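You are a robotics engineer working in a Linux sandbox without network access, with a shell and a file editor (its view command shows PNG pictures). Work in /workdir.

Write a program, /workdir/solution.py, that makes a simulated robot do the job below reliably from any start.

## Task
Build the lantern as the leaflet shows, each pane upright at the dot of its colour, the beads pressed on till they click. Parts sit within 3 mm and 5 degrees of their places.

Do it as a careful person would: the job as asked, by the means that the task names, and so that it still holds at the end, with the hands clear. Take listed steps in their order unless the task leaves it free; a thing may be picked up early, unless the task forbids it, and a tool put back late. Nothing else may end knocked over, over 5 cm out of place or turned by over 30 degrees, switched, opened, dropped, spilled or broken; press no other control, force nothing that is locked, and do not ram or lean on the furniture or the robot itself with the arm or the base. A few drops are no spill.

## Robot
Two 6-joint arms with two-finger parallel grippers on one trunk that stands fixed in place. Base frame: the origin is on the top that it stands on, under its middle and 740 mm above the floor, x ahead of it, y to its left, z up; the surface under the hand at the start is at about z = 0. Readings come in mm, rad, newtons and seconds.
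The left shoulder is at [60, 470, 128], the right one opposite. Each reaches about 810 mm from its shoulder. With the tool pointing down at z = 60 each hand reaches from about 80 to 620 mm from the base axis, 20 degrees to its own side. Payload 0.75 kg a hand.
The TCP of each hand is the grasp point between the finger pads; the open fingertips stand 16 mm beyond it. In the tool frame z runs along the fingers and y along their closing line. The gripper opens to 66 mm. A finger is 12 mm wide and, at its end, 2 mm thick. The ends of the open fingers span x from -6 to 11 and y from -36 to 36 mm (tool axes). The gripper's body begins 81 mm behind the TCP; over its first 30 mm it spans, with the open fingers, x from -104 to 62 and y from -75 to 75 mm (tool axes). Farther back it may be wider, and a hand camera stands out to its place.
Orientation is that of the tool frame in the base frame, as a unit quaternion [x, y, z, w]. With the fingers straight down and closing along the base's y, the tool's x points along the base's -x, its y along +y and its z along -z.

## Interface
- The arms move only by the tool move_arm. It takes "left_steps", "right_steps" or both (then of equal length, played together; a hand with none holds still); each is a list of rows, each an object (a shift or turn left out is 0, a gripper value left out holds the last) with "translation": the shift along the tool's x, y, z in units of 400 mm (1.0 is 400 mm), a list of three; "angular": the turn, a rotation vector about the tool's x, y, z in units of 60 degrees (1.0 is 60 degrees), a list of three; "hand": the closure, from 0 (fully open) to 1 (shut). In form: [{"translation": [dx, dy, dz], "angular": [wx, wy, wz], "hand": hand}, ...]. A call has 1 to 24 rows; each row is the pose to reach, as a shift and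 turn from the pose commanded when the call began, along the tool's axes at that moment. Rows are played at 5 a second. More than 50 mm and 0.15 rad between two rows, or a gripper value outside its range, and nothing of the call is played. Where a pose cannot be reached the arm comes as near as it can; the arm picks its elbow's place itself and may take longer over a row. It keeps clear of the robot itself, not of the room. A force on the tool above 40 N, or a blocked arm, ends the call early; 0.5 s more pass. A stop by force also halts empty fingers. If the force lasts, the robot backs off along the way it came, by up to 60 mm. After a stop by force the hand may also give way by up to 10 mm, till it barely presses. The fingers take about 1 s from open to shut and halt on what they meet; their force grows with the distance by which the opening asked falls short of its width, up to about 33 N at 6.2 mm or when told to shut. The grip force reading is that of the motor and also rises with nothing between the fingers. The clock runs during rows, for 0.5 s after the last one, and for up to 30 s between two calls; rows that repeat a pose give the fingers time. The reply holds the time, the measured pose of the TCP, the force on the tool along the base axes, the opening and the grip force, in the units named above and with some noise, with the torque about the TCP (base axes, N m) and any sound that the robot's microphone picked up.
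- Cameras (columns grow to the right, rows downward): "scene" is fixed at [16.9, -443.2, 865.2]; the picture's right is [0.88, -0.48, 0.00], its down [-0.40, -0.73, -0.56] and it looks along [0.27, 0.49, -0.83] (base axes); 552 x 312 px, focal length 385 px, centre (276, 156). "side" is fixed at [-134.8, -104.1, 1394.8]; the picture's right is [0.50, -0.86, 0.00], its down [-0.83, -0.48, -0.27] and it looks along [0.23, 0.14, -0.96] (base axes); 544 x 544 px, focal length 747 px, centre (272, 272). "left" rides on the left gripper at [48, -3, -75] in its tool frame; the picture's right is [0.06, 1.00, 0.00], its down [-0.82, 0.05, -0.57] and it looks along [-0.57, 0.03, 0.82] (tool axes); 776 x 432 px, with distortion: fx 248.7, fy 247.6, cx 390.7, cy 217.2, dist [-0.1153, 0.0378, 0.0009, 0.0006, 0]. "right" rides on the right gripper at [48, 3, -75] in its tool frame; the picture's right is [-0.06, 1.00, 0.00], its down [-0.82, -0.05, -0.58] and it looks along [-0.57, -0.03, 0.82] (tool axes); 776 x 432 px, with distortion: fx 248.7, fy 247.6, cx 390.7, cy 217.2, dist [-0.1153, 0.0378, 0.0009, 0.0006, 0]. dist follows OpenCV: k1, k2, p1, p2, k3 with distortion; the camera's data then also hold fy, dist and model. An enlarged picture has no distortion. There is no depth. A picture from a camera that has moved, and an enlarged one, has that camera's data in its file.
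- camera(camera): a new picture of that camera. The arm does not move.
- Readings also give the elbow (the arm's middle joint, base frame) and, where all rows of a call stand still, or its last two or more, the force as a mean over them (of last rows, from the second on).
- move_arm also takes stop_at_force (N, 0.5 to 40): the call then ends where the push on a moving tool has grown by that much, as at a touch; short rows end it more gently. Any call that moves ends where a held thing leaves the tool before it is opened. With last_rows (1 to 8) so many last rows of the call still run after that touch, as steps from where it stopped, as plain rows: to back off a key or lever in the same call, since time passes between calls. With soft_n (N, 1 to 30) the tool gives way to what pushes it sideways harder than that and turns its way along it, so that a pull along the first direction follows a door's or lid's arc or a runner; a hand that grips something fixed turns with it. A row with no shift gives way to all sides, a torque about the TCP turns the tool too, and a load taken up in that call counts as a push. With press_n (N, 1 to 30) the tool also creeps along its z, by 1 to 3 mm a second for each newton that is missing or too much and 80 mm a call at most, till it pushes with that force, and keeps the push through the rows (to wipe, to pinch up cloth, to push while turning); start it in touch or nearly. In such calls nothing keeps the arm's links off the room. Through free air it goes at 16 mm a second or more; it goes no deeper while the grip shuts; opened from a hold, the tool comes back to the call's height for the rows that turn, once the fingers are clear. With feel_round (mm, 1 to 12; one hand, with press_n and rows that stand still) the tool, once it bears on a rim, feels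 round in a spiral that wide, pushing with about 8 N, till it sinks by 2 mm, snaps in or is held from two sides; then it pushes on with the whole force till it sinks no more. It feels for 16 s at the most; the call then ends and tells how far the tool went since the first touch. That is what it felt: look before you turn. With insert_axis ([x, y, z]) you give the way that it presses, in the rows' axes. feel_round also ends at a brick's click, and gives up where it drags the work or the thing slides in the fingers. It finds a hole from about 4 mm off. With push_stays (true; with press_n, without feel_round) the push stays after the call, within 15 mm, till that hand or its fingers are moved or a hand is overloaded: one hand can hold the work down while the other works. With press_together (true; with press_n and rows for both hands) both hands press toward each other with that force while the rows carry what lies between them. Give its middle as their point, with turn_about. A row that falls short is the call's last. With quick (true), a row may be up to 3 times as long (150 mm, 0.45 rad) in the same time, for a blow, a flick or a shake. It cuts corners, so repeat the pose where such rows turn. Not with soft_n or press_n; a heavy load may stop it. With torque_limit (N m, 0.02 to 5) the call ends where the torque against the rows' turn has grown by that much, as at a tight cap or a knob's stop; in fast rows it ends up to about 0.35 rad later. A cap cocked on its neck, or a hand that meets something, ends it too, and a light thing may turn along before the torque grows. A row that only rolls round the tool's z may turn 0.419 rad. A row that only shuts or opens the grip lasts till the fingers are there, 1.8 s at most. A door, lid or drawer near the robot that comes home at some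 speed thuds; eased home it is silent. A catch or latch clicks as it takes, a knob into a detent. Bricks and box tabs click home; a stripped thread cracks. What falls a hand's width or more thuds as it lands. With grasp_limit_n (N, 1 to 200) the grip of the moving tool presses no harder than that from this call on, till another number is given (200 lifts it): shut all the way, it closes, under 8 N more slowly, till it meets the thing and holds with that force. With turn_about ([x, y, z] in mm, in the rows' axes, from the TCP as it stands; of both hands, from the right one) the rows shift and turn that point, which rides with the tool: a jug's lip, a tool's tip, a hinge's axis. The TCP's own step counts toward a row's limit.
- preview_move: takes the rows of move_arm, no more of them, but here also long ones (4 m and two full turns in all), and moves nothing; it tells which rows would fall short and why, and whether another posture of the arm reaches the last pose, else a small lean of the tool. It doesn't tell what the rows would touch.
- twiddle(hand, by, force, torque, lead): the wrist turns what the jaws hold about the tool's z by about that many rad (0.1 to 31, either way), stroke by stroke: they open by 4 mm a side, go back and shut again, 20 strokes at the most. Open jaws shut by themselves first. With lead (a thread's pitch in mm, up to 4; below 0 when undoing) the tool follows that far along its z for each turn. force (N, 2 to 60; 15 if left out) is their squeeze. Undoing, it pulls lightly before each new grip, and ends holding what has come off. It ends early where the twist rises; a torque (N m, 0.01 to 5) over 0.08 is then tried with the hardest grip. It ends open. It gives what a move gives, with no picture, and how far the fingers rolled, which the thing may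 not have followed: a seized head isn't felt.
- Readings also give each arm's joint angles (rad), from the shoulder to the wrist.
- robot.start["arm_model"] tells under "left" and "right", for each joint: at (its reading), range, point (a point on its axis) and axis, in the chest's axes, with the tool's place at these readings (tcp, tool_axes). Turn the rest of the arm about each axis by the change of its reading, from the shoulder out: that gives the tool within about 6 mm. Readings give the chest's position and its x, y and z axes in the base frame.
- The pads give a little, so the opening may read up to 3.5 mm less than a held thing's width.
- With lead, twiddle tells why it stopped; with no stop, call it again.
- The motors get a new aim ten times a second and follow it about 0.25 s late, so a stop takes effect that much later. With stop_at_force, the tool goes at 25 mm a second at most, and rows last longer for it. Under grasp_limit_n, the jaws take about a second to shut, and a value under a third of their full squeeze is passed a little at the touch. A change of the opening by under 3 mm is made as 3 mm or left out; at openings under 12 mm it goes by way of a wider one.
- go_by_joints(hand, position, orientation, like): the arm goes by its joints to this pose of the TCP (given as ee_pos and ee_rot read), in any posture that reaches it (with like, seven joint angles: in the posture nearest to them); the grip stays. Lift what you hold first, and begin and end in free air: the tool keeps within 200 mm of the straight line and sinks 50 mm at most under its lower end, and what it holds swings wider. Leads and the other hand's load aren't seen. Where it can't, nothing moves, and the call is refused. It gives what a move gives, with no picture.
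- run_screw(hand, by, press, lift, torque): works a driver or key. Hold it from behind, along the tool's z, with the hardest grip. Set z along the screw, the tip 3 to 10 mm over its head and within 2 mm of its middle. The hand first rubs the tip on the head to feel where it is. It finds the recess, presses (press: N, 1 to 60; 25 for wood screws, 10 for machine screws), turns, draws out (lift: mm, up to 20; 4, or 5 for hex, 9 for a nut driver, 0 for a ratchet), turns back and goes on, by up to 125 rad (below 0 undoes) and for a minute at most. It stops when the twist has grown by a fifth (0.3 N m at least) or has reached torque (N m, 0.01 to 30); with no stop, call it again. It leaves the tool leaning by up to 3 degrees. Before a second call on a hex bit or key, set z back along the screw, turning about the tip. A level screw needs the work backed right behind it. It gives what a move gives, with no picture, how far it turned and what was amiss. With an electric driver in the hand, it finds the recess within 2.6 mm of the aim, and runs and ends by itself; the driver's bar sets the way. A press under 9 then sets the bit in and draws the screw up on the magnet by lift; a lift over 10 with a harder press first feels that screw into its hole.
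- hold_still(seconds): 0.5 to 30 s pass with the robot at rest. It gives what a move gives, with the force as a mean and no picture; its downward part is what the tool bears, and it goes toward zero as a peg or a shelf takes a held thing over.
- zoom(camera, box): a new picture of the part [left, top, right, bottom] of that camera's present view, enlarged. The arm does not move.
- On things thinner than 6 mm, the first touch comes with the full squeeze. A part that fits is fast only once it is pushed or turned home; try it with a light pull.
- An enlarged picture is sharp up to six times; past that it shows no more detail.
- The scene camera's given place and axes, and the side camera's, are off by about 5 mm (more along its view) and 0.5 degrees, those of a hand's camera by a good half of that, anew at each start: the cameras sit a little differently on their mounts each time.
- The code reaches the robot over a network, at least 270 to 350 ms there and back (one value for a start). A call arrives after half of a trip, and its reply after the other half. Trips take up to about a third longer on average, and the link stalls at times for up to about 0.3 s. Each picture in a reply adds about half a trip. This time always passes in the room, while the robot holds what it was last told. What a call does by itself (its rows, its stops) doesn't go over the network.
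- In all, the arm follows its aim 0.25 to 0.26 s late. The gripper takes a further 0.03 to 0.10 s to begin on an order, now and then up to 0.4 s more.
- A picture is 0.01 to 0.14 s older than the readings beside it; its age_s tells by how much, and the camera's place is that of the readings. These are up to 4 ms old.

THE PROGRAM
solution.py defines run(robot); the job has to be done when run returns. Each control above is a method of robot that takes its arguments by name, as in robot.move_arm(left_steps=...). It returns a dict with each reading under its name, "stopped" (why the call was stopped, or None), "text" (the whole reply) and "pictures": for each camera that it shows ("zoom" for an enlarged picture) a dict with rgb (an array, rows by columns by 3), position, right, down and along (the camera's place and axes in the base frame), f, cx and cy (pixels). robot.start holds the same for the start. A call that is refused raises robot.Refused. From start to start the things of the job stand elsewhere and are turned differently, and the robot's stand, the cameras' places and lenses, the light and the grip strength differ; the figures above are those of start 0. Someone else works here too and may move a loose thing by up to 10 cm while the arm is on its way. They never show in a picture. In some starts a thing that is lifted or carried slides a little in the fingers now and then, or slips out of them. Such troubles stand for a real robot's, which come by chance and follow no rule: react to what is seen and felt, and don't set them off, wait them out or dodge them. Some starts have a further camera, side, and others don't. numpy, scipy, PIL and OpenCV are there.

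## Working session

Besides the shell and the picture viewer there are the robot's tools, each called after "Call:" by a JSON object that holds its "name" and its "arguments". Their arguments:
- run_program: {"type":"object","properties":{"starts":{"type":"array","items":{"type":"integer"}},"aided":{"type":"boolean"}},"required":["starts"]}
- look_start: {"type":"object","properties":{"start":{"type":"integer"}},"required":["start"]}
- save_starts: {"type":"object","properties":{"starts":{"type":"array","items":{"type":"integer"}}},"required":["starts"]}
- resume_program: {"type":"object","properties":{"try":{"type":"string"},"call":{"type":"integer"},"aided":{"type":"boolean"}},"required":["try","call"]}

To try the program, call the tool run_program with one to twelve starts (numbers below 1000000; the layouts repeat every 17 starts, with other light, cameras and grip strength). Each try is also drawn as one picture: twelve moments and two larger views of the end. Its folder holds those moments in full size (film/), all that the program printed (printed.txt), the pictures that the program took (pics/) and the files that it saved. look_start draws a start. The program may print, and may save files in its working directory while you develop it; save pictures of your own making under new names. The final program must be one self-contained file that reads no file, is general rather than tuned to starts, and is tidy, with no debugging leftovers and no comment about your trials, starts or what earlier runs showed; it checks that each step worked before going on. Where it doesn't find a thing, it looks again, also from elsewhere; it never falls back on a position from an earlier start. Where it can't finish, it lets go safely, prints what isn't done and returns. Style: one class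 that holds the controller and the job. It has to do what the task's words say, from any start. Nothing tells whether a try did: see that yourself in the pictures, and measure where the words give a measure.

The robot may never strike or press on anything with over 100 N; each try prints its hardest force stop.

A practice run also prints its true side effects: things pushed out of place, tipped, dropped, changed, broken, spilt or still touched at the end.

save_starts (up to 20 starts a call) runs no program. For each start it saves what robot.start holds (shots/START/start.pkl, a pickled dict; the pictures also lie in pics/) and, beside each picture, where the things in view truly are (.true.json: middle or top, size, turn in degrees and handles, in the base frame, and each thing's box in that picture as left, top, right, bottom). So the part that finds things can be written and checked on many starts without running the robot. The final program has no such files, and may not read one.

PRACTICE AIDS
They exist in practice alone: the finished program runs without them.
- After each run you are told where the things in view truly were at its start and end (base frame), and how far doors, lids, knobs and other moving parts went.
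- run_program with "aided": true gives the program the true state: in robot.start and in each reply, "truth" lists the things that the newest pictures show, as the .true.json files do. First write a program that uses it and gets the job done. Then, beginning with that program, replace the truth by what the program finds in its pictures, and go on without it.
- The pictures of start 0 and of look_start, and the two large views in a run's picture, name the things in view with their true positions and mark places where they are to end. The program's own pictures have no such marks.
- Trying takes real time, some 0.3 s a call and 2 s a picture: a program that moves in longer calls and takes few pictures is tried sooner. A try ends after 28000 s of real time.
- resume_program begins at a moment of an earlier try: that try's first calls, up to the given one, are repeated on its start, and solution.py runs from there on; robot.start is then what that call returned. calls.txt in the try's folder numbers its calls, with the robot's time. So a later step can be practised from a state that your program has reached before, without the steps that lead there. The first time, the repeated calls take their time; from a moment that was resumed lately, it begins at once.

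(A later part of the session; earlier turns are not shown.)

```bash
cd /workdir && sed -n '831,$p' src/f_job.py
```

```text
        views = self.watch(hand, thing, np.vstack([self.marks()] + 2 * [self.mouth(seat, thing)]), along)
        if not self.measure(thing, views, (1, 5)):
            raise RuntimeError(f"the {thing.kind} or the base isn't where it should be")
        return seat

    def groove_line(self, seat):
        """How a pane's seat is off its place for the way that its posts have turned on their rods."""
        posts = [t.local for t in self.scene if t.seated and t.kind == "post"]
        offsets = []
        for side in (-1, 1):
            post = min(posts, key=lambda pose: np.linalg.norm(pose[:3, 3] - apply(seat, (side * PITCH, 0, 0))))
            offsets.append(-side * 9.7 * np.clip(post[1, 0], -0.07, 0.07))
        return shift(y=np.mean(offsets)) @ turn(Z, (offsets[1] - offsets[0]) / 65)

    def over(self, hand, seat, height):
        """The tool's pose that puts its load so high above a seat."""
        thing = self.load(hand)
        seat = seat @ self.groove_line(seat) if thing.kind == "pane" else seat
        return shift(z=height) @ self.base.local @ seat @ inv(thing.local)

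    def look_close(self, hand, seat):
        """Measures a hand's load and its seat anew, from where the cameras are. Returns whether it could."""
        thing = self.load(hand)
        shown = np.vstack(self.mouth(seat, thing) + skin([box(16, 16, -25, 30)], 99)[:, None])
        whole = np.vstack([corners(self.base), corners(thing, self.tools())])
        views = [self.look(OTHER[hand], shown), self.look(hand, whole)]
        return self.measure(thing, views, (0.25, 1, 5))

    def poise(self, hand, seat, height):
        """Lowers a load to a height above its seat till it stands true there. Each time it first
        swings a little aside, so that the joints come the same way and miss by the same. Returns
        whether nothing stopped it."""
        thing, pose = self.load(hand), self.over(hand, seat, height)
        marks = apply(thing.local, oblong(*thing.shape.boxes[0, 1, :2] / 2, 0))
        path = arm_angles(self.arms[hand], shift(z=np.array([6, 7, 7, 6, 4, 2, 0, 0])) @ pose)
        path[1:3] += (0.005, 0, 0, 0.005, 0, 0.008)
        for count in range(6):
            if not self.play(hand, path):
                return False
            miss = np.linalg.norm(apply(self.tool(hand) - pose, marks) * (1, 1, 0.4), axis=1).max()
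            self.note(hand, seat, f"poise {miss:.1f}")
            if miss < 0.6 + 0.12 * count:
                break
            self.make_up(hand, pose, 0.8 if miss > 2.5 else 0.35)
        return True

    def sink(self, hand, pose, foot, end, most, stride):
        """Lowers the tool by strides to a height above a pose, or till something snaps. Where it
        sticks, it pushes straight down at its point foot, harder each time, with so many N at most.
        Returns the height that it got to."""
        arm, drive, snaps, force = self.arms[hand], self.drives[hand], self.snaps, 0
        height = self.tool(hand)[2, 3] - pose[2, 3]
        while height > end + 1.2 and force <= most and self.snaps == snaps:
            aim = height - 1.5 if force else max(height - stride, end - 1.5)
            drive.goal = arm_angles(arm, shift(z=height) @ pose)
            push = force * push_lead(arm, drive.goal, foot)
            going = self.slide(hand, shift(z=aim) @ pose, min(stride / 3, 2.5), push)
            before, height = height, self.tool(hand)[2, 3] - pose[2, 3]
            self.note(hand, pose, f"sink {aim:.1f} {force}", foot)
            if not going:
                return height
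            if abs(height - aim) < 2.5:
                self.make_up(hand, shift(z=height) @ pose, 0.3)
            force = 0 if height < before - min(stride / 2 + force / 10, 3) else force + 5
        self.play(hand, [arm_angles(arm, shift(z=height) @ pose)] * 2)
        return height

    def lower(self, hand, seat, end, most, stride=4):
        return self.sink(hand, self.over(hand, seat, 0), self.load(hand).local[:3, 3], end, most, stride)

    def enter(self, hand, seat):
        """Gets a load started into its seat, by light touches along a spiral from its middle. Returns
        whether it is."""
        thing, snaps, phase = self.load(hand), self.snaps, self.rng.uniform(0, 2 * np.pi)
        entry = ENTRY[thing.kind]
        inside = entry - min(3.5, 0.45 * entry)
        self.slide(hand, self.over(hand, seat, entry + 10), 4)
        for count in range(7):
            aim = seat @ shift(*apply(turn(Z, phase + 2.4 * count), (0.27 * count, 0, 0)))
            if not (self.look_close(hand, seat) and self.poise(hand, aim, entry + 2.5)):
                return False
            height = self.lower(hand, aim, max(entry - 6, 0), TOUCH[thing.kind])
            if self.snaps > snaps:
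                return True
            if height < inside:
                if not self.look_close(hand, seat):
                    return self.snaps > snaps
                x, y, z = apply(self.tool(hand) - self.over(hand, seat, 0), thing.local[:3, 3])
                if z < inside + 0.5 and np.hypot(x, y) < 4:
                    return True
            self.slide(hand, self.over(hand, aim, entry + 8), 3)
        return False

    def push_home(self, hand, seat):
        """Gets a load into its seat from above. Returns whether it may be let go."""
        thing, snaps = self.load(hand), self.snaps
        if not self.enter(hand, seat):
            return False
        if thing.kind == "bead":
            if self.snaps == snaps:
                self.lower(hand, seat, -5.5, 30)
            return True
        height = self.lower(hand, seat, 1.0, 15, 12)
        return height < LOOSE[thing.kind] and self.lower(hand, seat, min(height, 2) - 2, 0) < LOOSE[thing.kind]

    def insert(self, hand, step):
        """Puts a hand's load into its seat and lets go, or else lifts it out again."""
        thing, seat = self.load(hand), self.line_up(hand, step.seat)
        step.snaps, top = self.snaps, self.tool(hand)[2, 3]
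        try:
            if self.push_home(hand, seat) or not self.holds(hand, thing):
                step.thing, step.hand, step.seat, thing.seated = thing, hand, seat, True
                self.let_go(hand, self.base)
        finally:
            if self.load(hand):
                thing.misses += 1
                self.slide(hand, shift(z=top - self.tool(hand)[2, 3]) @ self.tool(hand), 4)

    def press_top(self, hand, bead):
        """Presses a bead that sits on its rod with the shut fingers, which lean as when they held it."""
        pose, tips = pose_of(bead) @ inv(bead.gripped), np.array([(x, bead.gripped[1, 3], 16) for x in (-4, 5)])
        tip = tips[apply(pose, tips)[:, 2].argmin()]
        pose = shift(*apply(pose_of(bead), (0, 0, 18)) - apply(pose, tip)) @ pose
        self.set_gap(hand, 0)
        self.go_to(hand, shift(z=35) @ pose)
        if self.settle(hand, shift(z=6) @ pose, 1.5, 4):
            self.sink(hand, pose, tip, -12, 35, 4)
        self.slide(hand, shift(z=35) @ pose)

    def inspect(self, step):
        """Finds a part that has been let go at its seat, from new places if need be."""
        thing = step.thing
        for attempt in range(3):
            if attempt == 2:
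                self.look_again()
            thing.local, points = step.seat, self.marks()
            shown = np.vstack([points, corners(thing)])
            views = self.watch(step.hand, thing, points) if attempt else [self.look(hand, shown) for hand in HANDS]
            if self.measure(thing, views, (1, 5) if attempt else (1,)):
                return
        self.scene, step.thing = [t for t in self.scene if t is not thing], None
        raise RuntimeError(f"the {thing.kind} isn't seen at its place")

    def check(self, step):
        """Whether a part that has been let go sits right. A bead that hasn't snapped is pressed."""
        thing = step.thing
        for presses in range(4):
            self.inspect(step)
            middle = thing.shape.boxes[0].mean(axis=0)
            off, lean = apply(thing.local - step.seat, middle), np.linalg.norm(thing.local[:2, 2])
            snapped = thing.kind == "bead" and self.snaps > step.snaps
            self.note(None, None, f"check {off} {lean / DEG:.1f} {snapped}")
            if not snapped and (np.hypot(*off[:2]) > 3 or off[2] > 3 + 3 * (thing.kind == "bead") or lean > 6 * DEG):
                step.thing, thing.seated = None, False
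                return False
            if thing.kind != "bead" or (snapped and presses) or (off[2] < 0.8 and (snapped or presses > 1)):
                thing.local = shift(*step.seat[:3, 3]) if thing.kind == "post" else step.seat
                return True
            self.press_top(step.hand, thing)
        raise RuntimeError("a bead doesn't snap on")

    def set_down(self, hand, spot):
        """Stands a hand's load on the table."""
        thing = self.load(hand)
        grip = inv(thing.local)
        spot = spot @ ways_round(thing.kind)[self.table_costs(hand, thing, spot, grip[None])[:, 0].argmin()]
        self.park(OTHER[hand])
        self.go_to(hand, shift(z=LIFT) @ spot @ grip)
        self.slide(hand, shift(z=-2) @ spot @ grip, 4)
        self.let_go(hand, None)
        thing.local = shift(*(thing.local - spot)[:2, 3]) @ spot

    def hand_over(self, hand, spot, taking):
        """Passes a hand's load to the other one."""
        thing, taker = self.load(hand), OTHER[hand]
        self.park(taker)
        self.go_to(hand, spot @ inv(thing.local))
        views = self.watch(hand, thing, np.zeros((0, 3)), spot[:3, Y])
        if not self.locate(thing, views, play_of(2.5, 2.5)):
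            raise RuntimeError(f"the {thing.kind} isn't seen in the hand")
        self.set_gap(taker, GRIPS[thing.hold].opening)
        self.go_to(taker, pose_of(thing, self.tools()) @ taking @ shift(z=-BACK))
        self.locate(thing, [self.look(taker, corners(thing, self.tools()))], play_of(1, 0.5))
        self.close_on(taker, thing, taking)
        self.set_gap(hand, GRIPS[thing.hold].opening)
        self.slide(hand, self.tool(hand) @ shift(z=-BACK))

    def fetch(self, step):
        """Picks up a part for a step. Returns the hand that holds it."""
        alike = [t for t in self.scene if t.kind == step.kind and t.colour == step.colour]
        spare = sorted((t for t in alike if not t.seated), key=lambda t: -t.likeness)
        needed = STOCK.get(step.kind, 1) - sum(t.seated for t in alike)
        spare = [t for t in spare if t.parent is self.base] or spare[:needed]
        if not spare:
            raise RuntimeError(f"a {step.kind} is missing")
        thing, hand, grip = self.choose(spare, step.seat)
        self.take(hand, thing, grip)
        return hand

    def advance(self, step):
        """Takes a part one stage nearer to its seat."""
        hand = next((hand for hand in HANDS if self.load(hand)), None) or self.fetch(step)
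        thing = self.load(hand)
        if not self.holds(hand, thing):
            raise RuntimeError(f"the {thing.kind} has left the fingers")
        way = self.way_on(hand, thing, inv(thing.local)[None], np.zeros(1), step.seat)
        if not np.isfinite(way.cost):
            raise RuntimeError(f"the {thing.kind} can't be brought to its place as it is held")
        if way.spot is None:
            self.insert(hand, step)
        elif way.taking is None:
            self.set_down(hand, way.spot)
        else:
            self.hand_over(hand, way.spot, way.taking)

    def recover(self):
        """After trouble: forgets what has left the fingers, and looks where everything is."""
        for hand in HANDS:
            if self.load(hand):
                self.load(hand).misses += 1
                self.set_gap(hand, 0)
                if not self.holds(hand, self.load(hand)):
                    self.scene = [t for t in self.scene if t.parent != hand]
        self.look_again()

    def do(self, step):
        """Gets one part into its seat and makes sure of it."""
        troubles, lost = 0, False
        for _ in range(16):
            try:
                if lost:
                    self.recover()
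                lost = False
                if step.thing is None:
                    self.advance(step)
                if step.thing is not None and self.check(step):
                    return
            except self.troubles as trouble:
                troubles, lost = troubles + 1, True
                if troubles > 6:
                    raise
                print(f"Looking again, as {trouble}.")
        raise RuntimeError(f"the {step.kind} doesn't go into its place")

    def clear(self, hand):
        """Sets down what a hand still holds, and takes the hand away."""
        thing = self.load(hand)
        if thing and self.holds(hand, thing):
            for spot in self.free_spots(thing):
                if np.isfinite(self.table_costs(hand, thing, spot, inv(thing.local)[None]).min()):
                    self.set_down(hand, spot)
                    break
            else:
                print(f"The {hand} hand finds no room to set the {thing.kind} down.")
        self.park(hand)

    def build(self):
        """Does the whole job, or as much of it as can be done."""
        left = []
        try:
            self.survey()
            left = self.steps()
            while left:
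                self.do(left[0])
                left.pop(0)
            print("The lantern is built.")
        except self.troubles as trouble:
            parts = [f"{step.colour} pane" if step.colour else step.kind for step in left] or ["all parts"]
            print(f"Stopped, as {trouble}. Not fitted: {', '.join(parts)}.")
        for hand in sorted(HANDS, key=lambda hand: self.load(hand) is None):
            try:
                self.clear(hand)
            except self.troubles as trouble:
                print(f"The {hand} hand stays where it is, as {trouble}.")


def run(robot):
    Lantern(robot).build()
```

```bash
cd /workdir && cat src/a_head.py src/b_shapes.py
```

```text
"""Builds the lantern of the leaflet with two arms.

Lengths are in mm and angles in rad. Poses are 4 x 4 matrices in a frame that lies on the table
and nearly matches the robot's base frame. A thing's own frame is at the middle of its foot.
"""
import collections
import contextlib
import functools
import itertools
import re
from types import SimpleNamespace

import cv2
import numpy as np
from scipy.ndimage import gaussian_filter1d
from scipy.optimize import least_squares
from scipy.sparse.csgraph import dijkstra
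from scipy.spatial import cKDTree
from scipy.spatial.transform import Rotation

HANDS = ("left", "right")
OTHER = {"left": "right", "right": "left"}
X, Y, Z = 0, 1, 2
DEG = np.pi / 180
QUARTER = np.pi / 2
CORNERS = ((1, 1), (-1, 1), (-1, -1), (1, -1))


# ---------------------------------------------------------------- poses

def shift(x=0.0, y=0.0, z=0.0):
    """The pose (or poses, for arrays) of a plain shift."""
    by = np.stack(np.broadcast_arrays(x, y, z), axis=-1)
    pose = np.tile(np.eye(4), by.shape[:-1] + (1, 1))
    pose[..., :3, 3] = by
    return pose


def turn(axis, angle):
    """The pose (or poses, for an array) of a turn about X, Y or Z."""
    pose = np.tile(np.eye(4), np.shape(angle) + (1, 1))
    i, j = (axis + 1) % 3, (axis + 2) % 3
    pose[..., i, i] = pose[..., j, j] = np.cos(angle)
    pose[..., j, i] = np.sin(angle)
    pose[..., i, j] = -np.sin(angle)
    return pose


def frame(axes, origin):
    """The pose with these three axes, made square, at this origin."""
    pose = shift(*origin)
    pose[:3, :3] = Rotation.from_matrix(np.transpose(axes)).as_matrix()
    return pose


def twist(six):
    """The pose of a shift and a rotation vector."""
    pose = shift(*six[:3])
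    pose[:3, :3] = Rotation.from_rotvec(six[3:]).as_matrix()
    return pose


def untwist(pose):
    return np.r_[pose[:3, 3], Rotation.from_matrix(pose[:3, :3]).as_rotvec()]


def inv(pose):
    return np.linalg.inv(pose)


def apply(pose, points):
    """Points carried by a pose, or by each of several poses."""
    moved = np.atleast_2d(points) @ np.swapaxes(pose[..., :3, :3], -1, -2) + pose[..., None, :3, 3]
    return moved[..., 0, :] if np.ndim(points) == 1 else moved


def unit(vectors):
    return vectors / (np.linalg.norm(vectors, axis=-1, keepdims=True) + 1e-12)


# ---------------------------------------------------------------- arms
# An arm's six angles: bearing, rise of the upper arm, bend of the elbow, roll of the forearm,
# pitch of the wrist and roll of the tool. The elbow is kept up and the wrist pitched down.

def arm_frames(arm, angles):
    """The frames of the upper arm, the forearm and the tool."""
    a = np.moveaxis(np.asarray(angles, float), -1, 0)
    upper = arm.root @ turn(Z, a[0]) @ turn(Y, -a[1])
    fore = upper @ shift(arm.links[0]) @ turn(Y, -a[2])
    wrist = fore @ shift(arm.links[1]) @ turn(X, a[3]) @ turn(Y, a[4]) @ turn(X, a[5])
    return upper, fore, wrist @ shift(arm.links[2]) @ turn(Y, QUARTER)


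def tool_pose(arm, angles):
    return arm_frames(arm, angles)[2]


def arm_angles(arm, poses):
    """The angles that give these tool poses; NaN where they are too far away."""
    first, second, third = arm.links
    wrist = inv(arm.root) @ poses @ turn(Y, -QUARTER) @ shift(-third)
    x, y, z = np.moveaxis(wrist[..., :3, 3], -1, 0)
    with np.errstate(invalid="ignore"):
        bend = -np.arccos((x * x + y * y + z * z - first ** 2 - second ** 2) / (2 * first * second))
    bearing = np.arctan2(y, x)
    rise = np.arctan2(z, np.hypot(x, y)) - np.arctan2(second * np.sin(bend), first + second * np.cos(bend))
    rest = turn(Y, rise + bend) @ turn(Z, -bearing) @ wrist
    return np.stack([bearing, rise, bend, np.arctan2(rest[..., 1, 0], -rest[..., 2, 0]),
                     np.arccos(np.clip(rest[..., 0, 0], -1, 1)),
                     np.arctan2(rest[..., 0, 1], rest[..., 0, 2])], axis=-1)


def nominal_arm(start, hand):
    """Shoulder, link lengths and ranges from the robot's own model."""
    model = start["arm_model"][hand]
    chest = frame(start["chest axes"], start["chest position"])
    joints = [0, 1, 3, 4, 5, 6]
    shoulder, elbow, wrist, tcp = apply(chest, np.array([model["point"][i] for i in (1, 3, 5)] + [model["tcp"]]))
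    arm = SimpleNamespace(root=shift(*shoulder),
                          links=np.linalg.norm([elbow - shoulder, wrist - elbow, tcp - wrist], axis=1))
    angles = arm_angles(arm, chest @ frame(model["tool_axes"], model["tcp"]))
    back = inv(tool_pose(arm, angles))
    axes = np.array([untwist(tool_pose(arm, angles + 0.1 * step) @ back)[3:] for step in np.eye(6)])
    signs = np.sign(np.sum(axes * (np.array(model["axis"])[joints] @ chest[:3, :3].T), axis=1))
    spans = np.array(model["range"])[joints] - np.array(model["at"])[joints, None]
    arm.low, arm.high = np.sort(angles[:, None] + signs[:, None] * spans, axis=1).T
    return arm
from a_head import *
#<<<

# ---------------------------------------------------------------- shapes

PITCH = 42.0        # from the base's middle to a row of rods
DECK = 20.0         # top of the base plate
POST_TOP = 110.0
ROOF_TOP = 116.0
ROD_TIP = 124.0
DOT_OUT = 52.5      # from the base's middle to a dot
SLOTS = (-75.0, -25.0, 25.0, 75.0)
PANE_COLOURS = ("green", "blue", "red", "yellow")

# Hue and its play in degrees, then the ranges of saturation and of brightness (the table's is 1).
COLOURS = {
    "white": (45, 32, 0.045, 0.24, 0.95, 99.0),
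    "paper": (45, 45, 0.025, 0.15, 0.85, 99.0),
    "cream": (44, 12, 0.10, 0.29, 0.45, 99.0),
    "ivory": (45, 25, 0.05, 0.29, 0.45, 99.0),
    "wood": (33, 6, 0.30, 0.68, 0.36, 99.0),
    "brown": (22, 9, 0.22, 0.66, 0.12, 1.00),
    "orange": (19, 9, 0.56, 9.0, 0.45, 99.0),
    "amber": (19, 10, 0.50, 9.0, 0.15, 99.0),
    "teal": (172, 16, 0.35, 9.0, 0.20, 99.0),
    "green": (118, 38, 0.20, 9.0, 0.20, 99.0),
    "blue": (222, 28, 0.22, 9.0, 0.20, 99.0),
    "red": (3, 17, 0.40, 9.0, 0.35, 99.0),
    "yellow": (42, 9, 0.56, 9.0, 0.40, 99.0),
    "robot": (0, 360, 1e-6, 0.32, 0.001, 0.32),
    "table": (0, 360, 1e-6, 0.14, 0.30, 2.20),
}


def circle(radius, z, at=(0, 0), count=32):
    angles = np.arange(count) * 2 * np.pi / count
    return np.c_[at[0] + radius * np.cos(angles), at[1] + radius * np.sin(angles), np.full(count, z)]


def oblong(half_x, half_y, z, at=(0, 0), corner=0.0):
    if not corner:
        return np.array([(at[0] + i * half_x, at[1] + j * half_y, z) for i, j in CORNERS], float)
    arcs = circle(corner, z, at, 12)[np.arange(4)[:, None] * 3 + np.arange(4) - 12]
    return np.vstack(arcs + oblong(half_x - corner, half_y - corner, 0)[:, None])


def box(half_x, half_y, bottom, top, at=(0, 0)):
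    return np.array([(at[0] - half_x, at[1] - half_y, bottom), (at[0] + half_x, at[1] + half_y, top)], float)


def edges(start, end, face, other_face, outward, sharp):
    """Rows of: both ends, the normals of both faces, the way out of the colour, and whether the
    edge shows even where it is no outline."""
    parts = np.broadcast_arrays(start, end, face, other_face, outward)
    return np.c_[np.concatenate(parts, axis=-1).reshape(-1, 15), np.full(parts[0].size // 3, sharp)]


def loft(rings, sharp_rings=(), sharp_sides=False, place=np.eye(4)):
    """The edges of a convex body through rings that are stacked along z."""
    rings = apply(place, np.array(rings))
    ahead = np.roll(rings, -1, axis=1)
    sides = unit(np.cross(ahead[1:] - rings[:-1], rings[1:] - ahead[:-1]))
    cap = np.broadcast_to(place[:3, 2], sides[:1].shape)
    faces = np.concatenate([-cap, sides, cap])
    behind = np.roll(sides, 1, axis=1)
    return np.vstack([edges(rings[:-1], rings[1:], sides, behind, sides + behind, sharp_sides)]
                     + [edges(rings[i], ahead[i], faces[i], faces[i + 1], faces[i] + faces[i + 1], i in sharp_rings)
                        for i in range(len(rings))])


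def mark(ring, face=(0, 0, 1), filled=False):
    """A closed line on a face; filled, it is the outline of a patch of colour."""
    ahead = np.roll(ring, -1, axis=0)
    return edges(ring, ahead, face, face, unit(np.cross(ahead - ring, face)) * filled, True)


def slab(half_x, half_y, height, bevel):
    """A plate with rounded edges."""
    angles = np.linspace(0, QUARTER, 4)
    rims = [(bevel * (1 - np.cos(a)), bevel * (1 - np.sin(a))) for a in angles[::-1]]
    rims += [(bevel * (1 - np.cos(a)), height - bevel * (1 - np.sin(a))) for a in angles]
    return loft([oblong(half_x - inset, half_y - inset, z, corner=bevel - inset + 0.1) for inset, z in rims])


def skin(boxes, spacing):
    """Points over the surfaces of boxes."""
    points = []
    for low, high in boxes:
        counts = np.ceil((high - low) / spacing).astype(int) + 1
        grid = np.array(list(itertools.product(*map(np.linspace, low, high, counts))))
        points.append(grid[np.any((grid == low) | (grid == high), axis=1)])
    return np.vstack(points)


def shape(lines, boxes, signs=(), symmetry=4, spacing=8.0):
    """lines: pairs of a colour and its edges. signs: what shows the thing from afar, as a weight,
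    a colour and the points where that colour is (or, with a weight below 0, is not)."""
    return SimpleNamespace(edges=np.vstack([part for _, part in lines]),
                           colours=np.concatenate([[colour] * len(part) for colour, part in lines]),
                           boxes=np.array(boxes), cloud=skin(boxes, spacing), signs=signs, symmetry=symmetry)


@functools.cache
def base_shape():
    lines, boxes = [("white", slab(62, 62, DECK, 3.0))], [box(62, 62, 0, DECK), box(22, 22, DECK, DECK + 2.5)]
    for at in np.array(CORNERS) * PITCH:
        rod = loft([oblong(half, half, z, at) for half, z in ((4, DECK), (4, 112), (2.7, 116))], (0,), True)
        tip = loft([circle(r, z, at, 16) for r, z in ((2.7, 116), (3, 121), (3, 123), (2, ROD_TIP))])
        lines += [("wood", rod), ("wood", tip)]
        boxes.append(box(4, 4, DECK, ROD_TIP, at))
    dots = circle(DOT_OUT, DECK, count=4)
    lines += [("dot", mark(circle(6, DECK, at, 24), filled=True)) for at in dots]
    signs = [(1.0, "white", oblong(56, 56, DECK, corner=12)), (-1.0, "white", oblong(80, 80, 10, corner=20)),
             (1.0, "dot", dots), (-1.0, "dot", circle(32, DECK, count=8)),
             (1.0, "wood", np.vstack([oblong(PITCH, PITCH, z) for z in (45, 100)]))]
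    return shape(lines, boxes, signs)


@functools.cache
def post_shape():
    lines = [loft([oblong(12, 12, 0), oblong(12, 12, 90)], (0, 1), True)]
    sides, groove = turn(Z, np.arange(4) * QUARTER), np.array([(12, 2, 0), (12, 2, 90), (12, -2, 90), (12, -2, 0)])
    for z, face in ((0, -1), (90, 1)):
        lines.append(mark(oblong(4.3, 4.3, z), (0, 0, face)))
        lines += [mark(apply(side, oblong(2.5, 2, z, (9.5, 0))), (0, 0, face))[:3] for side in sides]
    lines += [mark(apply(side, groove), side[:3, 0])[::2] for side in sides]
    signs = [(1.0, "brown", np.vstack([circle(5, z, count=4) for z in (10, 45, 80)])),
             (-0.7, "brown", np.vstack([circle(32, z, count=8) for z in (10, 80)])),
             (0.3, "table", circle(36, 0, count=8))]
    return shape([("brown", np.vstack(lines))], [box(12, 12, 0, 90)], signs)


@functools.cache
def fallen_post_shape():
    """What shows a post that lies on its side, along x."""
    signs = [(1.0, "brown", np.array([(x, y, 16) for x in (-36, -12, 12, 36) for y in (-4, 4)])),
             (-0.7, "brown", oblong(62, 30, 12, corner=25)), (0.3, "table", oblong(66, 36, 0, corner=25))]
    return SimpleNamespace(signs=signs, symmetry=2, boxes=np.array([box(45, 12, 0, 24)]))


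@functools.cache
def roof_shape():
    holes = [mark(oblong(4.4, 4.4, 6, at)[::-1], filled=True) for at in np.array(CORNERS) * PITCH]
    lines = [("teal", np.vstack([loft([oblong(59, 59, 0), oblong(59, 59, 6)], (0, 1), True)] + holes)),
             ("white", loft([oblong(17, 17, 30), oblong(1, 1, 42)], (0,), True))]
    signs = [(1.0, "teal", oblong(52, 52, 6, corner=10)), (-1.0, "teal", oblong(74, 74, 6, corner=20))]
    return shape(lines, [box(59, 59, 0, 6), box(17, 17, 6, 33), box(8, 8, 33, 42)], signs)


@functools.cache
def light_shape():
    lines = [("ivory", loft([circle(19, 0), circle(19, 15), circle(18, 16)])),
             ("wood", loft([circle(r, z, count=16) for r, z in ((3, 16), (4.8, 23), (0.6, 36))]))]
    signs = [(1.0, "cream", circle(12, 13, count=8)), (-1.0, "cream", circle(34, 8, count=12)),
             (0.3, "wood", circle(1, 25, count=1)), (0.5, "table", circle(36, 0, count=8))]
    return shape(lines, [box(19, 19, 0, 16), box(4.8, 4.8, 16, 36)], signs, symmetry=24)


@functools.cache
def bead_shape():
    lines = [("amber", loft([circle(r, z) for r, z in ((7, 0.3), (8.7, 3.3), (8.7, 14), (7.1, 17.6))], (3,)))]
    signs = [(1.0, "orange", circle(3, 9, count=4)), (-1.0, "orange", circle(20, 9, count=12)),
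             (0.4, "table", circle(22, 0, count=8))]
    return shape(lines, [box(9, 9, 0, 18)], signs, symmetry=24, spacing=6.0)


@functools.cache
def pane_shape(colour):
    faces = [oblong(34.5, 44.5, z, corner=3.0) for z in (-1.5, 1.5)]
    lines = [(colour, loft(faces, (0, 1), place=shift(z=44.5) @ turn(X, QUARTER)))]
    return shape(lines, [box(34.5, 1.5, 0, 89)], symmetry=2, spacing=6.0)


@functools.cache
def block_shape():
    between = np.array([(x, y, 18) for x in (-86, -50, 0, 50, 86) for y in (-30, 0, 30)])
    tops = np.array([(x, y, 80) for x in SLOTS for y in (-24, 24)])
    signs = [(1.0, "wood", between), (-1.0, "wood", oblong(110, 58, 10, corner=20)), (1.0, "dot", tops)]
    return shape([("wood", slab(92, 40, 22, 2.0))], [box(92, 40, 0, 22)], signs, symmetry=2)


@functools.cache
def leaflet_shape():
    """A sheet that leans back on its stand, with its frame at the middle of its lower edge."""
    lean = np.array([0, 140, 262]) / 297
    sheet = lambda across, up: np.array([(x, 0, 0) + s * lean for x in across for s in up])
    rim = sheet((210, -210), (0, 297))[[0, 1, 3, 2]]
    signs = [(1.0, "paper", sheet((-195, -100, 0, 100, 195), (12, 150, 285))),
             (-1.0, "paper", np.vstack([sheet((-235, 235), (12, 150, 285)), sheet((-150, 0, 150), (-25, 322))])),
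             (0.3, "table", sheet((-180, -90, 0, 90, 180), (0,)) - (0, 30, 0))]
    steps = [box(210, 97 - 14 * i, 0, 53 * (i + 1), (0, 97 + 14 * i)) for i in range(5)]
    form = shape([("paper", mark(rim, np.cross((1, 0, 0), lean), filled=True))], steps, signs, symmetry=1, spacing=500)
    form.cloud = np.vstack([sheet(np.linspace(-210, 210, 22), np.linspace(0, 297, 16)), skin(steps[-1:], 40)])
    return form


SHAPES = {"base": base_shape, "post": post_shape, "roof": roof_shape, "light": light_shape, "bead": bead_shape,
          "block": block_shape, "leaflet": leaflet_shape}
```

```bash
cd /workdir && ls dev && cat dev/stub.py dev/dry.py dev/traces.py dev/patch.py dev/drop.py dev/lg dev/lb; ls -d */ | head -50; ls runs 2>/dev/null | tail -20
```

```text
__pycache__
assemble.py
cal1.py
cal2.py
cal3.py
cal4.py
collect.py
data.py
drop.py
dry.py
evalcal.py
evalfit.py
evalsight.py
evalstock.py
fake.py
fallen.py
lb
lg
lib0.py
meas1.py
meas2.py
mem.sh
noway.py
patch.py
plan.py
plot.py
replay.py
slid.py
stat_bead.py
stat_enter.py
stat_slide.py
stub.py
t13.py
t54.py
t64.py
t64b.py
traces.py
vis0.py
wrap.py
import sys; sys.path[:0]=['/workdir/src','/workdir/dev']
import f_job as M, wrap as Wr
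def run(robot):
    Wr.make(M)(robot).build()
"""Picture-free dry run of the whole job on true (S<1000) or random (S>=1000) layouts."""
import sys,time,re,traceback; sys.path.insert(0,'/workdir/dev')
from plan import *
RANGE=dict(base=(90,470,-100,280,200,605),block=(20,450,-350,260,235,530),roof=(130,540,-280,590,190,520),post=(-30,515,-200,570,205,620),light=(65,465,-200,390,215,600),bead=(45,390,-310,295,165,540))
def random_layout(S,L):
    rng=np.random.default_rng(S); cloud=L.fixture_cloud[L.fixture_cloud[:,2]<130,:2]
    L.scene.append(new_thing('leaflet',leaflet_shape(),shift(rng.uniform(560,680),rng.uniform(-90,170))@turn(Z,rng.uniform(-100,-84)*DEG)@shift(y=-97)))
    foot=lambda t:apply(t.local,skin(t.shape.boxes[:1],8))[:,:2]
    cloud=np.vstack([cloud,foot(L.scene[0])]); tree=cKDTree(cloud)
    for kind in ['base','block','roof','light']+['post']*4+['bead']*4:
        x0,x1,y0,y1,d0,d1=RANGE[kind]
        while True:
            x,y=rng.uniform(x0,x1),rng.uniform(y0,y1); d=min(np.hypot(x-60,y-470),np.hypot(x-60,y+470))
            if kind=='block': yaw=np.arctan2(y,x)*0.3+QUARTER+rng.uniform(-30,30)*DEG+np.pi*rng.integers(2)
            else: yaw=rng.uniform(0,7)
            t=new_thing(kind,SHAPES[kind](),shift(x,y)@turn(Z,yaw))
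            if kind=='block' and y>-90 and rng.uniform()>.1: continue
            if d0<d<d1 and np.hypot(x,y)>95 and tree.query(foot(t))[0].min()>(22 if kind=='bead' else 30): break
        L.scene.append(t); cloud=np.vstack([cloud,foot(t)]); tree=cKDTree(cloud)
    get=lambda k:[t for t in L.scene if t.kind==k]
    L.base=get('base')[0]; L.dots=dict(yellow=0,blue=1,green=2,red=3)
    for c,x in zip(('green','red','blue','yellow'),SLOTS[::-1]):
        p=new_thing('pane',pane_shape(c),shift(x,0,6)@turn(Z,QUARTER),get('block')[0]); p.colour=c; L.scene.append(p)
    L.floor=0.; L.table=np.float32([pose_of(t)[:2,3] for t in L.scene]+[a.root[:2,3] for a in L.arms.values()])
class Dry(Lantern):
    def __init__(s,S):
        Lantern.__init__(s,Fake(S%17)); s.S=S; s.out=''; s.reply=dict(s.reply,stopped=None); s.notes=[]
    def note(s,*a): pass
    def survey(s):
        for h in HANDS:
            s.drives[h].known=True; x,y=s.arms[h].root[:2,3]; s.play(h,arm_angles(s.arms[h],shift(x+230,y,350)@turn(Y,np.pi))[None])
        if s.S<1000:
            layout(s.S%17,s); s.dots={c:(k+s.S//17)%4 for c,k in s.dots.items()}
        else: random_layout(s.S,s)
    def play(s,hand,path,gap=None,push=0.):
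        if not np.isfinite(path).all(): raise RuntimeError("a pose is out of reach")
        P=tool_pose(s.arms[hand],path[-1]); s.drives[hand].goal=path[-1]
        s.reply.update({hand+'_ee_pos':P[:3,3],hand+'_ee_rot':Rotation.from_matrix(P[:3,:3]).as_quat()})
        if gap is not None: s.reply[hand+'_finger_gap']=gap or GRIPS[s.last.hold].width
        return True
    def close_on(s,hand,thing,grip): s.last=thing; Lantern.close_on(s,hand,thing,grip); s.out+=f'{hand[0].upper()}{tilt(grip)}'+'f'*(thing.hold=='flame')
    def look(s,*a): return None
    def measure(s,*a): return True
    def locate(s,*a): return True
    def look_again(s):
        s.out+='!'
        for h in HANDS: s.park(h)
    def sink(s,hand,pose,foot,end,most,stride):
        s.slide(hand,shift(z=max(end,0))@pose); s.snaps+=end<-5; return max(end,0)
    def go_best(s,hand,angles,merits,tries=3):
        return Lantern.go_best(s,hand,angles,merits,tries)
    def hand_over(s,*a): s.out+='~'; Lantern.hand_over(s,*a)
    def set_down(s,*a): s.out+='_'; Lantern.set_down(s,*a)
    def do(s,step): s.out+=' '+step.kind[:2]+':'; Lantern.do(s,step)
if __name__=='__main__':
  import io,contextlib
  for a in sys.argv[1:]:
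   for S in (range(*map(int,a.split('-'))) if '-' in a else [int(a)]):
    t0=time.time(); L=Dry(S); f=io.StringIO()
    with contextlib.redirect_stdout(f):
        try: L.build()
        except Exception: print(traceback.format_exc())
    msg=list(dict.fromkeys(l for l in f.getvalue().split('\n') if l and 'is built' not in l))
    print(S,'OK ' if 'is built' in f.getvalue() else 'BAD',L.base.local[:2,3].round(),L.out,f'{time.time()-t0:.0f}s',*[m[:110] for m in msg],flush=True)
from wrap import where
W=lambda P:where(M,P)
def spy(name):
    f=getattr(M,name); f=getattr(f,'orig',f)
    def g(*a,**k): r=f(*a,**k); setattr(M,'last_'+name,r); setattr(M,'args_'+name,a); return r
    g.orig=f; setattr(M,name,g); import c_vision; hasattr(c_vision,name) and setattr(c_vision,name,g)
for n in('seek','refine','solve_errors'): spy(n)
shares=lambda s:' '.join(f'{t.kind[:2]}{int(100*M.last_refine[id(t)][0])}/{M.last_refine[id(t)][1]}' for t in s.scene if M.last_refine[id(t)][1])
trace('find_base',lambda s,a,r:W(r.local))
trace('calibrate',lambda s,a,r:f'{r} {W(s.base.local)} {s.dots} {M.last_solve_errors[2] if r else 0}')
trace('find',lambda s,a,r:a[0]+' '+' '.join(f'{t.likeness:.2f}@{t.local[0,3]:.0f},{t.local[1,3]:.0f}' for t in r))
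trace('find_panes',lambda s,a,r:' '.join(f'{t.colour}:{t.likeness:.2f}' for t in s.scene if t.parent is a[0]))
trace('survey',lambda s,a,r:s.save('survey'))
trace('locate',lambda s,a,r:(s.draw(a[1],'locate_'+a[0].kind),f'{a[0].kind} {r} gain {M.last_seek:.2f} {shares(s)} {W(a[0].local)}')[1])
trace('settle',lambda s,a,r:None if r else f'{r} {a[0]} miss {(s.tool(a[0])-a[1])[:3,3]} lead {np.round(s.drives[a[0]].lead*1000)}')
trace('route',lambda s,a,r:None if len(r)<4 else f'{a[0]} {len(r)} legs')
trace('travel',lambda s,a,r:None)
def note(s,hand,seat,tag,foot=None):
    if hand is None: return s.log('  ',tag)
    P=s.load(hand).local if s.load(hand) else M.shift(*foot)@M.inv(M.shift(*-seat[:3,3])@seat); pose=seat if foot is not None else s.over(hand,seat,0)
    P=M.inv(pose@P)@s.tool(hand)@P; s.log('  ',tag,W(P),'F',*np.round(s.reply[hand+'_wrist_force']).astype(int))
Dev.note=note
trace('choose',lambda s,a,r:f'{r[0].kind} {r[1]} at {W(M.pose_of(r[0]))} tilt {np.degrees(np.arccos(-r[2][2,2])):.0f}')
trace('close_on',lambda s,a,r:f'gap {s.gap(a[0])} force {s.reply[a[0]+"_gripper_force"]} {W(a[1].local)}')
def fitted(s,a,r): s._f.append(f'{r.doubt}:{int(100*r.share)}'); M.fits.append((r,M.args_refine[0],M.last_refine))
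trace('fit_part',fitted)
def chosen(s,a):
    r,v,M.last_refine=next((f for f in M.fits if f[0].poses[0] is s.scene[0].local),M.fits[0]); return v
def before_measure(s,a): s._f=[]; M.fits=[]; s._b=(a[0].local.copy(),s.base.local.copy(),s.tools())
wr=lambda s,t:(s.tool(t.parent)-s._b[2][t.parent])[:3,3].round(1) if t.parent in M.HANDS else ''
trace('measure',lambda s,a,r:(s.draw(chosen(s,a),'measure_'+a[0].kind),f'{r} part {W(a[0].local@M.inv(s._b[0]))} base {W(M.inv(s._b[1])@s.base.local)} wr {wr(s,a[0])} S{int(100*M.last_refine[id(a[0])][0])} {"/".join(s._f) if len(s._f)>1 else ""} {shares(s)} {[round(float(np.degrees(p.local[1,0])),1) for p in s.scene if p.seated and p.kind=="post"]}')[1],before_measure)
trace('take',lambda s,a,r:s.save('took_'+a[1].kind))
trace('line_up',lambda s,a,r:(setattr(s,'lined',(a[0],r)),s.save('lined'),delattr(s,'lined'))[1])
trace('do',lambda s,a,r:s.save('fit_'+a[0].kind))
trace('check',lambda s,a,r:r)
trace('press_top',lambda s,a,r:'')
trace('enter',lambda s,a,r:r)
trace('clear',lambda s,a,r:None)
trace('hand_over',lambda s,a,r:s.save('handed'))
trace('set_down',lambda s,a,r:s.save('set'))
trace('follow_base',lambda s,a,r:W(s.base.local))
trace('take_stock',lambda s,a,r:(s.draw(a[0],'stock') if not r or s.floor==0 else 0,r)[1])
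trace('insert',lambda s,a,r:a[1].thing is not None)
trace('advance',lambda s,a,r:None)
trace('recover',lambda s,a,r:s.save('recovered'),lambda s,a:s.save('trouble'))
trace('find_fallen',lambda s,a,r:f'{r} '+' '.join(f'{t.likeness:.2f}@{W(t.local)}' for t in s.scene[len(s.scene)-r:]))
trace('try_out',lambda s,a,r:f'{r.likeness:.2f} {W(r.local)}' if abs(r.local[2,2])<.5 else None)
def patch(name,pairs):
    p=f'/workdir/src/{name}.py'; s=open(p).read()
    for a,b in pairs:
        if isinstance(a,tuple):
            assert s.count(a[0])==1,(name,a); i=s.index(a[0]); s=s[:i]+b+s[s.index(a[1],i):]; continue
        assert s.count(a)==1,(name,s.count(a),a)
        s=s.replace(a,b)
    open(p,'w').write(s)
import sys,glob; sys.path[:0]=['/workdir/src','/workdir/dev']
import f_job as M, wrap as Wr
from f_job import *
def drop(robot,ck,first,count,x,y,z,tilt):
    L=Wr.make(M)(robot,glob.glob('/workdir/runs/'+ck)[0]); L.reply=robot.start; [vars(t).setdefault("rest",np.eye(4)) for t in L.scene]
    hand=next(h for h in HANDS if L.load(h)); thing=L.load(hand)
    poses=shift(x,y,z)@turn(Z,np.arange(12)*30*DEG)@turn(Y,tilt*DEG)@inv(thing.local)
    a=arm_angles(L.arms[hand],poses); L.travel(hand,a[comfort(L.arms[hand],a).argmax()]); L.set_gap(hand,50)
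    for step in L.steps()[first:first+count]: L.do(step)
    for h in HANDS: L.park(h)
#!/bin/bash
# compact log: lg RUN [grep pattern]
grep -E "${2:-.}" /workdir/runs/$1/log.txt | sed -E 's/^\[([0-9]*) [0-9]*s\]/\1/; s/  */ /g; s/\[ /[/g; s/-0\.0\b/0/g; s/\b0\.0\b/0/g' | cut -c1-${3:-190}
#!/bin/bash
# log of one phase, terse: lb RUN FROM_PATTERN [drop pattern]
/workdir/dev/lg $1 . 400 | awk "/$2/{f=1} f" | grep -v -E "${3:-poise|CHECK}" | sed -E 's/ (ro|pa|po|li|ba)[0-9]+\/[0-9]+//g; s/ \[[-0-9., ]*\]$//; s/NOTE move_arm None//' | cut -c1-${4:-120}
dev/
pics/
runs/
shots/
src/
start0/
038_start56
038_start58
038_start60
038_start61
038_start63
038_start64
038_start66
038_start67
039_start52
039_start54
039_start56
039_start60
039_start64
039_start68
039_start72
039_start74
039_start76
039_start78
039_start82
039_start84
```

```bash
cd /workdir && cat dev/wrap.py | head -120; for r in runs/03[89]*; do grep -h -B0 -E "choose|close_on" $r/log.txt; done | sed -E 's/^\[[^]]*\] *//' | awk '/choose/{k=$2} /close_on/{print k, $3}' | sort -k1,1 -k2,2n | awk '{if($1!=p){printf "\n%s:",$1;p=$1}; printf " %s",$2}' | cut -c1-700
```

```text
"""Development wrapper: logs, overlays, checkpoints."""
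import sys,os,pickle,time,traceback,glob; sys.path[:0]=['/workdir/dev','/workdir']
import numpy as np, cv2
np.set_printoptions(precision=2,suppress=True,linewidth=200)
cv2.setNumThreads(1)
class Spy:
    def __init__(s,robot,log): s.r=robot; s.n=0; s.start=robot.start; s.Refused=robot.Refused; s.log=log; s.truth=robot.start.get('truth'); s.t=robot.start.get('time',0)
    def __getattr__(s,name):
        def f(**k):
            s.n+=1
            try: r=getattr(s.r,name)(**k)
            except s.Refused as e: s.log('REFUSED',name,e); raise
            s.t=r.get('time',s.t); s.last=r
            if r.get('truth'): s.truth=r['truth']
            extra=[l for l in r['text'].split('\n') if l and not l.startswith(('time','left_','right_','chest','left joints','right joints','stops so far'))]
            if (name not in('zoom','camera') or 'heard' in r['text']) and (extra or r['stopped']): s.log('  NOTE',name,r['stopped'],extra)
            return r
        return f
def make(M):
    class Dev(M.Lantern):
        def __init__(s,robot,state=None):
            s.logf=open('log.txt','w'); spy=Spy(robot,s.log); s.npic=0; s.t0=time.time()
            if state: s.eases={}; vars(s).update(pickle.load(open(state,'rb'))); s.robot=spy; spy.n=s.calls; s.troubles=(RuntimeError,robot.Refused)
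            else: M.Lantern.__init__(s,spy)
        def log(s,*a): print(f'[{s.robot.n} {s.robot.t:.0f}s]',*a,file=s.logf,flush=True)
        def save(s,tag):
            s.calls=s.robot.n; pickle.dump({k:v for k,v in vars(s).items() if k not in('robot','logf','t0','troubles','eases')},open(f'ck_{s.calls:04d}_{tag}.pkl','wb')); s.log('CHECKPOINT',tag,f'real {time.time()-s.t0:.0f} cpu {time.process_time():.0f}')
        def draw(s,views,tag,things=None):
            for v in views:
                im=np.clip(v.rgb/v.balance*120,0,255).astype(np.uint8)[...,::-1].copy()
                for t in things or s.scene:
                    l=M.outline(v,t,s.scene+[x for x in things or [] if not any(x is y for y in s.scene)],250)
                    for (x,y),o in zip(l.pixels,l.outer): cv2.circle(im,(int(x),int(y)),1 if o else 0,(0,255,0) if o else (255,0,255),-1)
                s.npic+=1; cv2.putText(im,f'{s.npic} c{s.robot.n} {tag}',(4,18),0,.6,(0,255,255),2); cv2.imwrite(f'v{s.npic:03d}_{tag}.jpg',im)
    def trace(name,show=lambda s,a,r:'',before=None):
        if not hasattr(M.Lantern,name): return
        f=getattr(M.Lantern,name)
        def g(s,*a,**k):
            if before: before(s,a)
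            try: r=f(s,*a,**k)
            except Exception as e:
                if not getattr(e,'seen',0): e.seen=1; s.log('RAISE in',name,repr(e))
                raise
            x=show(s,a,r)
            if x is not None: s.log(name,x)
            return r
        setattr(Dev,name,g)
    import importlib.util
    exec(open('/workdir/dev/traces.py').read(),dict(M=M,trace=trace,np=np,Dev=Dev,pickle=pickle))
    return Dev
def where(M,P): v=M.untwist(P); return f'({v[0]:.1f} {v[1]:.1f} {v[2]:.1f}|{np.degrees(v[3]):.1f} {np.degrees(v[4]):.1f} {np.degrees(v[5]):.1f})'

bead: close_on close_on close_on close_on close_on close_on 15.8 16.2 16.3 16.3 16.3 16.3 16.3 16.3 16.3 16.4 16.4 16.4 16.4 16.5 16.5 16.5 16.5 16.5 16.5 16.5 16.5 16.5 16.6 16.6 16.6 16.6 16.6 16.6 16.6 16.6 16.6 16.6 16.6 16.6 16.6 16.6 16.6 16.6 16.6 16.6 16.7 16.7 16.7 16.7 16.7 16.7 16.7 16.7 16.7 16.7 16.7 16.8 16.8 16.8 16.8 16.9 16.9 16.9 16.9 17.0 17.0 17.0 17.1 17.1 17.1 17.1 17.1 17.1 17.1 17.2 17.2 17.3 17.3 17.3 17.3 17.3 17.4 17.4 17.4 17.4 17.4 17.5
light: close_on close_on close_on close_on close_on close_on 4.8 5.5 33.8 34.4 35.1 35.3 35.4 35.4 35.5 35.5 35.5 35.5 35.6 35.6 35.6 35.6 35.6 35.6 35.6 35.6 35.6 35.6 35.6 35.6 35.6 35.7 35.7 35.7 35.7 35.7 35.7 35.8
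pane: 1.7 1.7 1.7 1.7 1.7 1.7 1.7 1.7 1.7 1.7 1.7 1.7 1.7 1.7 1.8 1.8 1.8 1.8 1.8 1.8 1.8 1.8 1.8 1.8 1.8 1.8 1.8 1.8 1.8 1.8 1.8 1.8 1.8 1.8 1.8 1.8 1.8 1.8 1.8 1.8 1.8 1.8 1.8 1.8 1.8 1.8 1.8 1.8 1.8 1.8 1.8 1.8 1.8 1.8 1.8 1.8 1.8 1.8 1.8 1.8 1.8 1.9 1.9 1.9 1.9 1.9 1.9 1.9 1.9 1.9 1.9 1.9 1.9 1.9 1.9 1.9 1.9 1.9 1.9 1.9 1.9 1.9 1.9 1.9 1.9 1.9 1.9 1.9 1.9 1.9 1.9 1.9 1.9 1.9 1.9 1.9 1.9 1.9 1.9 1.9 1.9 1.9 1.9 1.9 1.9 1.9 1.9 1.9 1.9 2.0 2.0 2.0 2.0 2.0 2.0 2.0 2.0 2.0 2.0 2.0 2.0 2.0 2.0 2.0 2.0 2.0 2.0 2.0 2.0 2.0 2.0 2.0 2.0 2.0 2.0 2.0 2.4
post: 22.7 22.8 22.8 22.8 22.8 22.8 22.8 22.8 22.9 22.9 22.9 22.9 22.9 22.9 22.9 22.9 22.9 22.9 22.9 22.9 22.9 22.9 22.9 22.9 23.0 23.0 23.0 23.0 23.0 23.0 23.0 23.0 23.0 23.0 23.0 23.0 23.0 23.0 23.0 23.0 23.0 23.0 23.0 23.0 23.0 23.0 23.0 23.0 23.0 23.0 23.0 23.0 23.0 23.0 23.1 23.1 23.1 23.1 23.1 23.1 23.1 23.1 23.1 23.1 23.1 23.1 23.1 23.2 23.2 23.2 23.2 23.2 23.2 23.2 23.2 23.2 23.2 23.2 23.2 23.2 23.2 23.2 23.2 23.2 23.2 23.2 23.2 23.2 23.8
roof: 32.9 32.9 32.9 32.9 33.0 33.0 33.0 33.0 33.0 33.0 33.0 33.0 33.1 33.1 33.1 33.1 33.1 33.1 33.1 33.2
```

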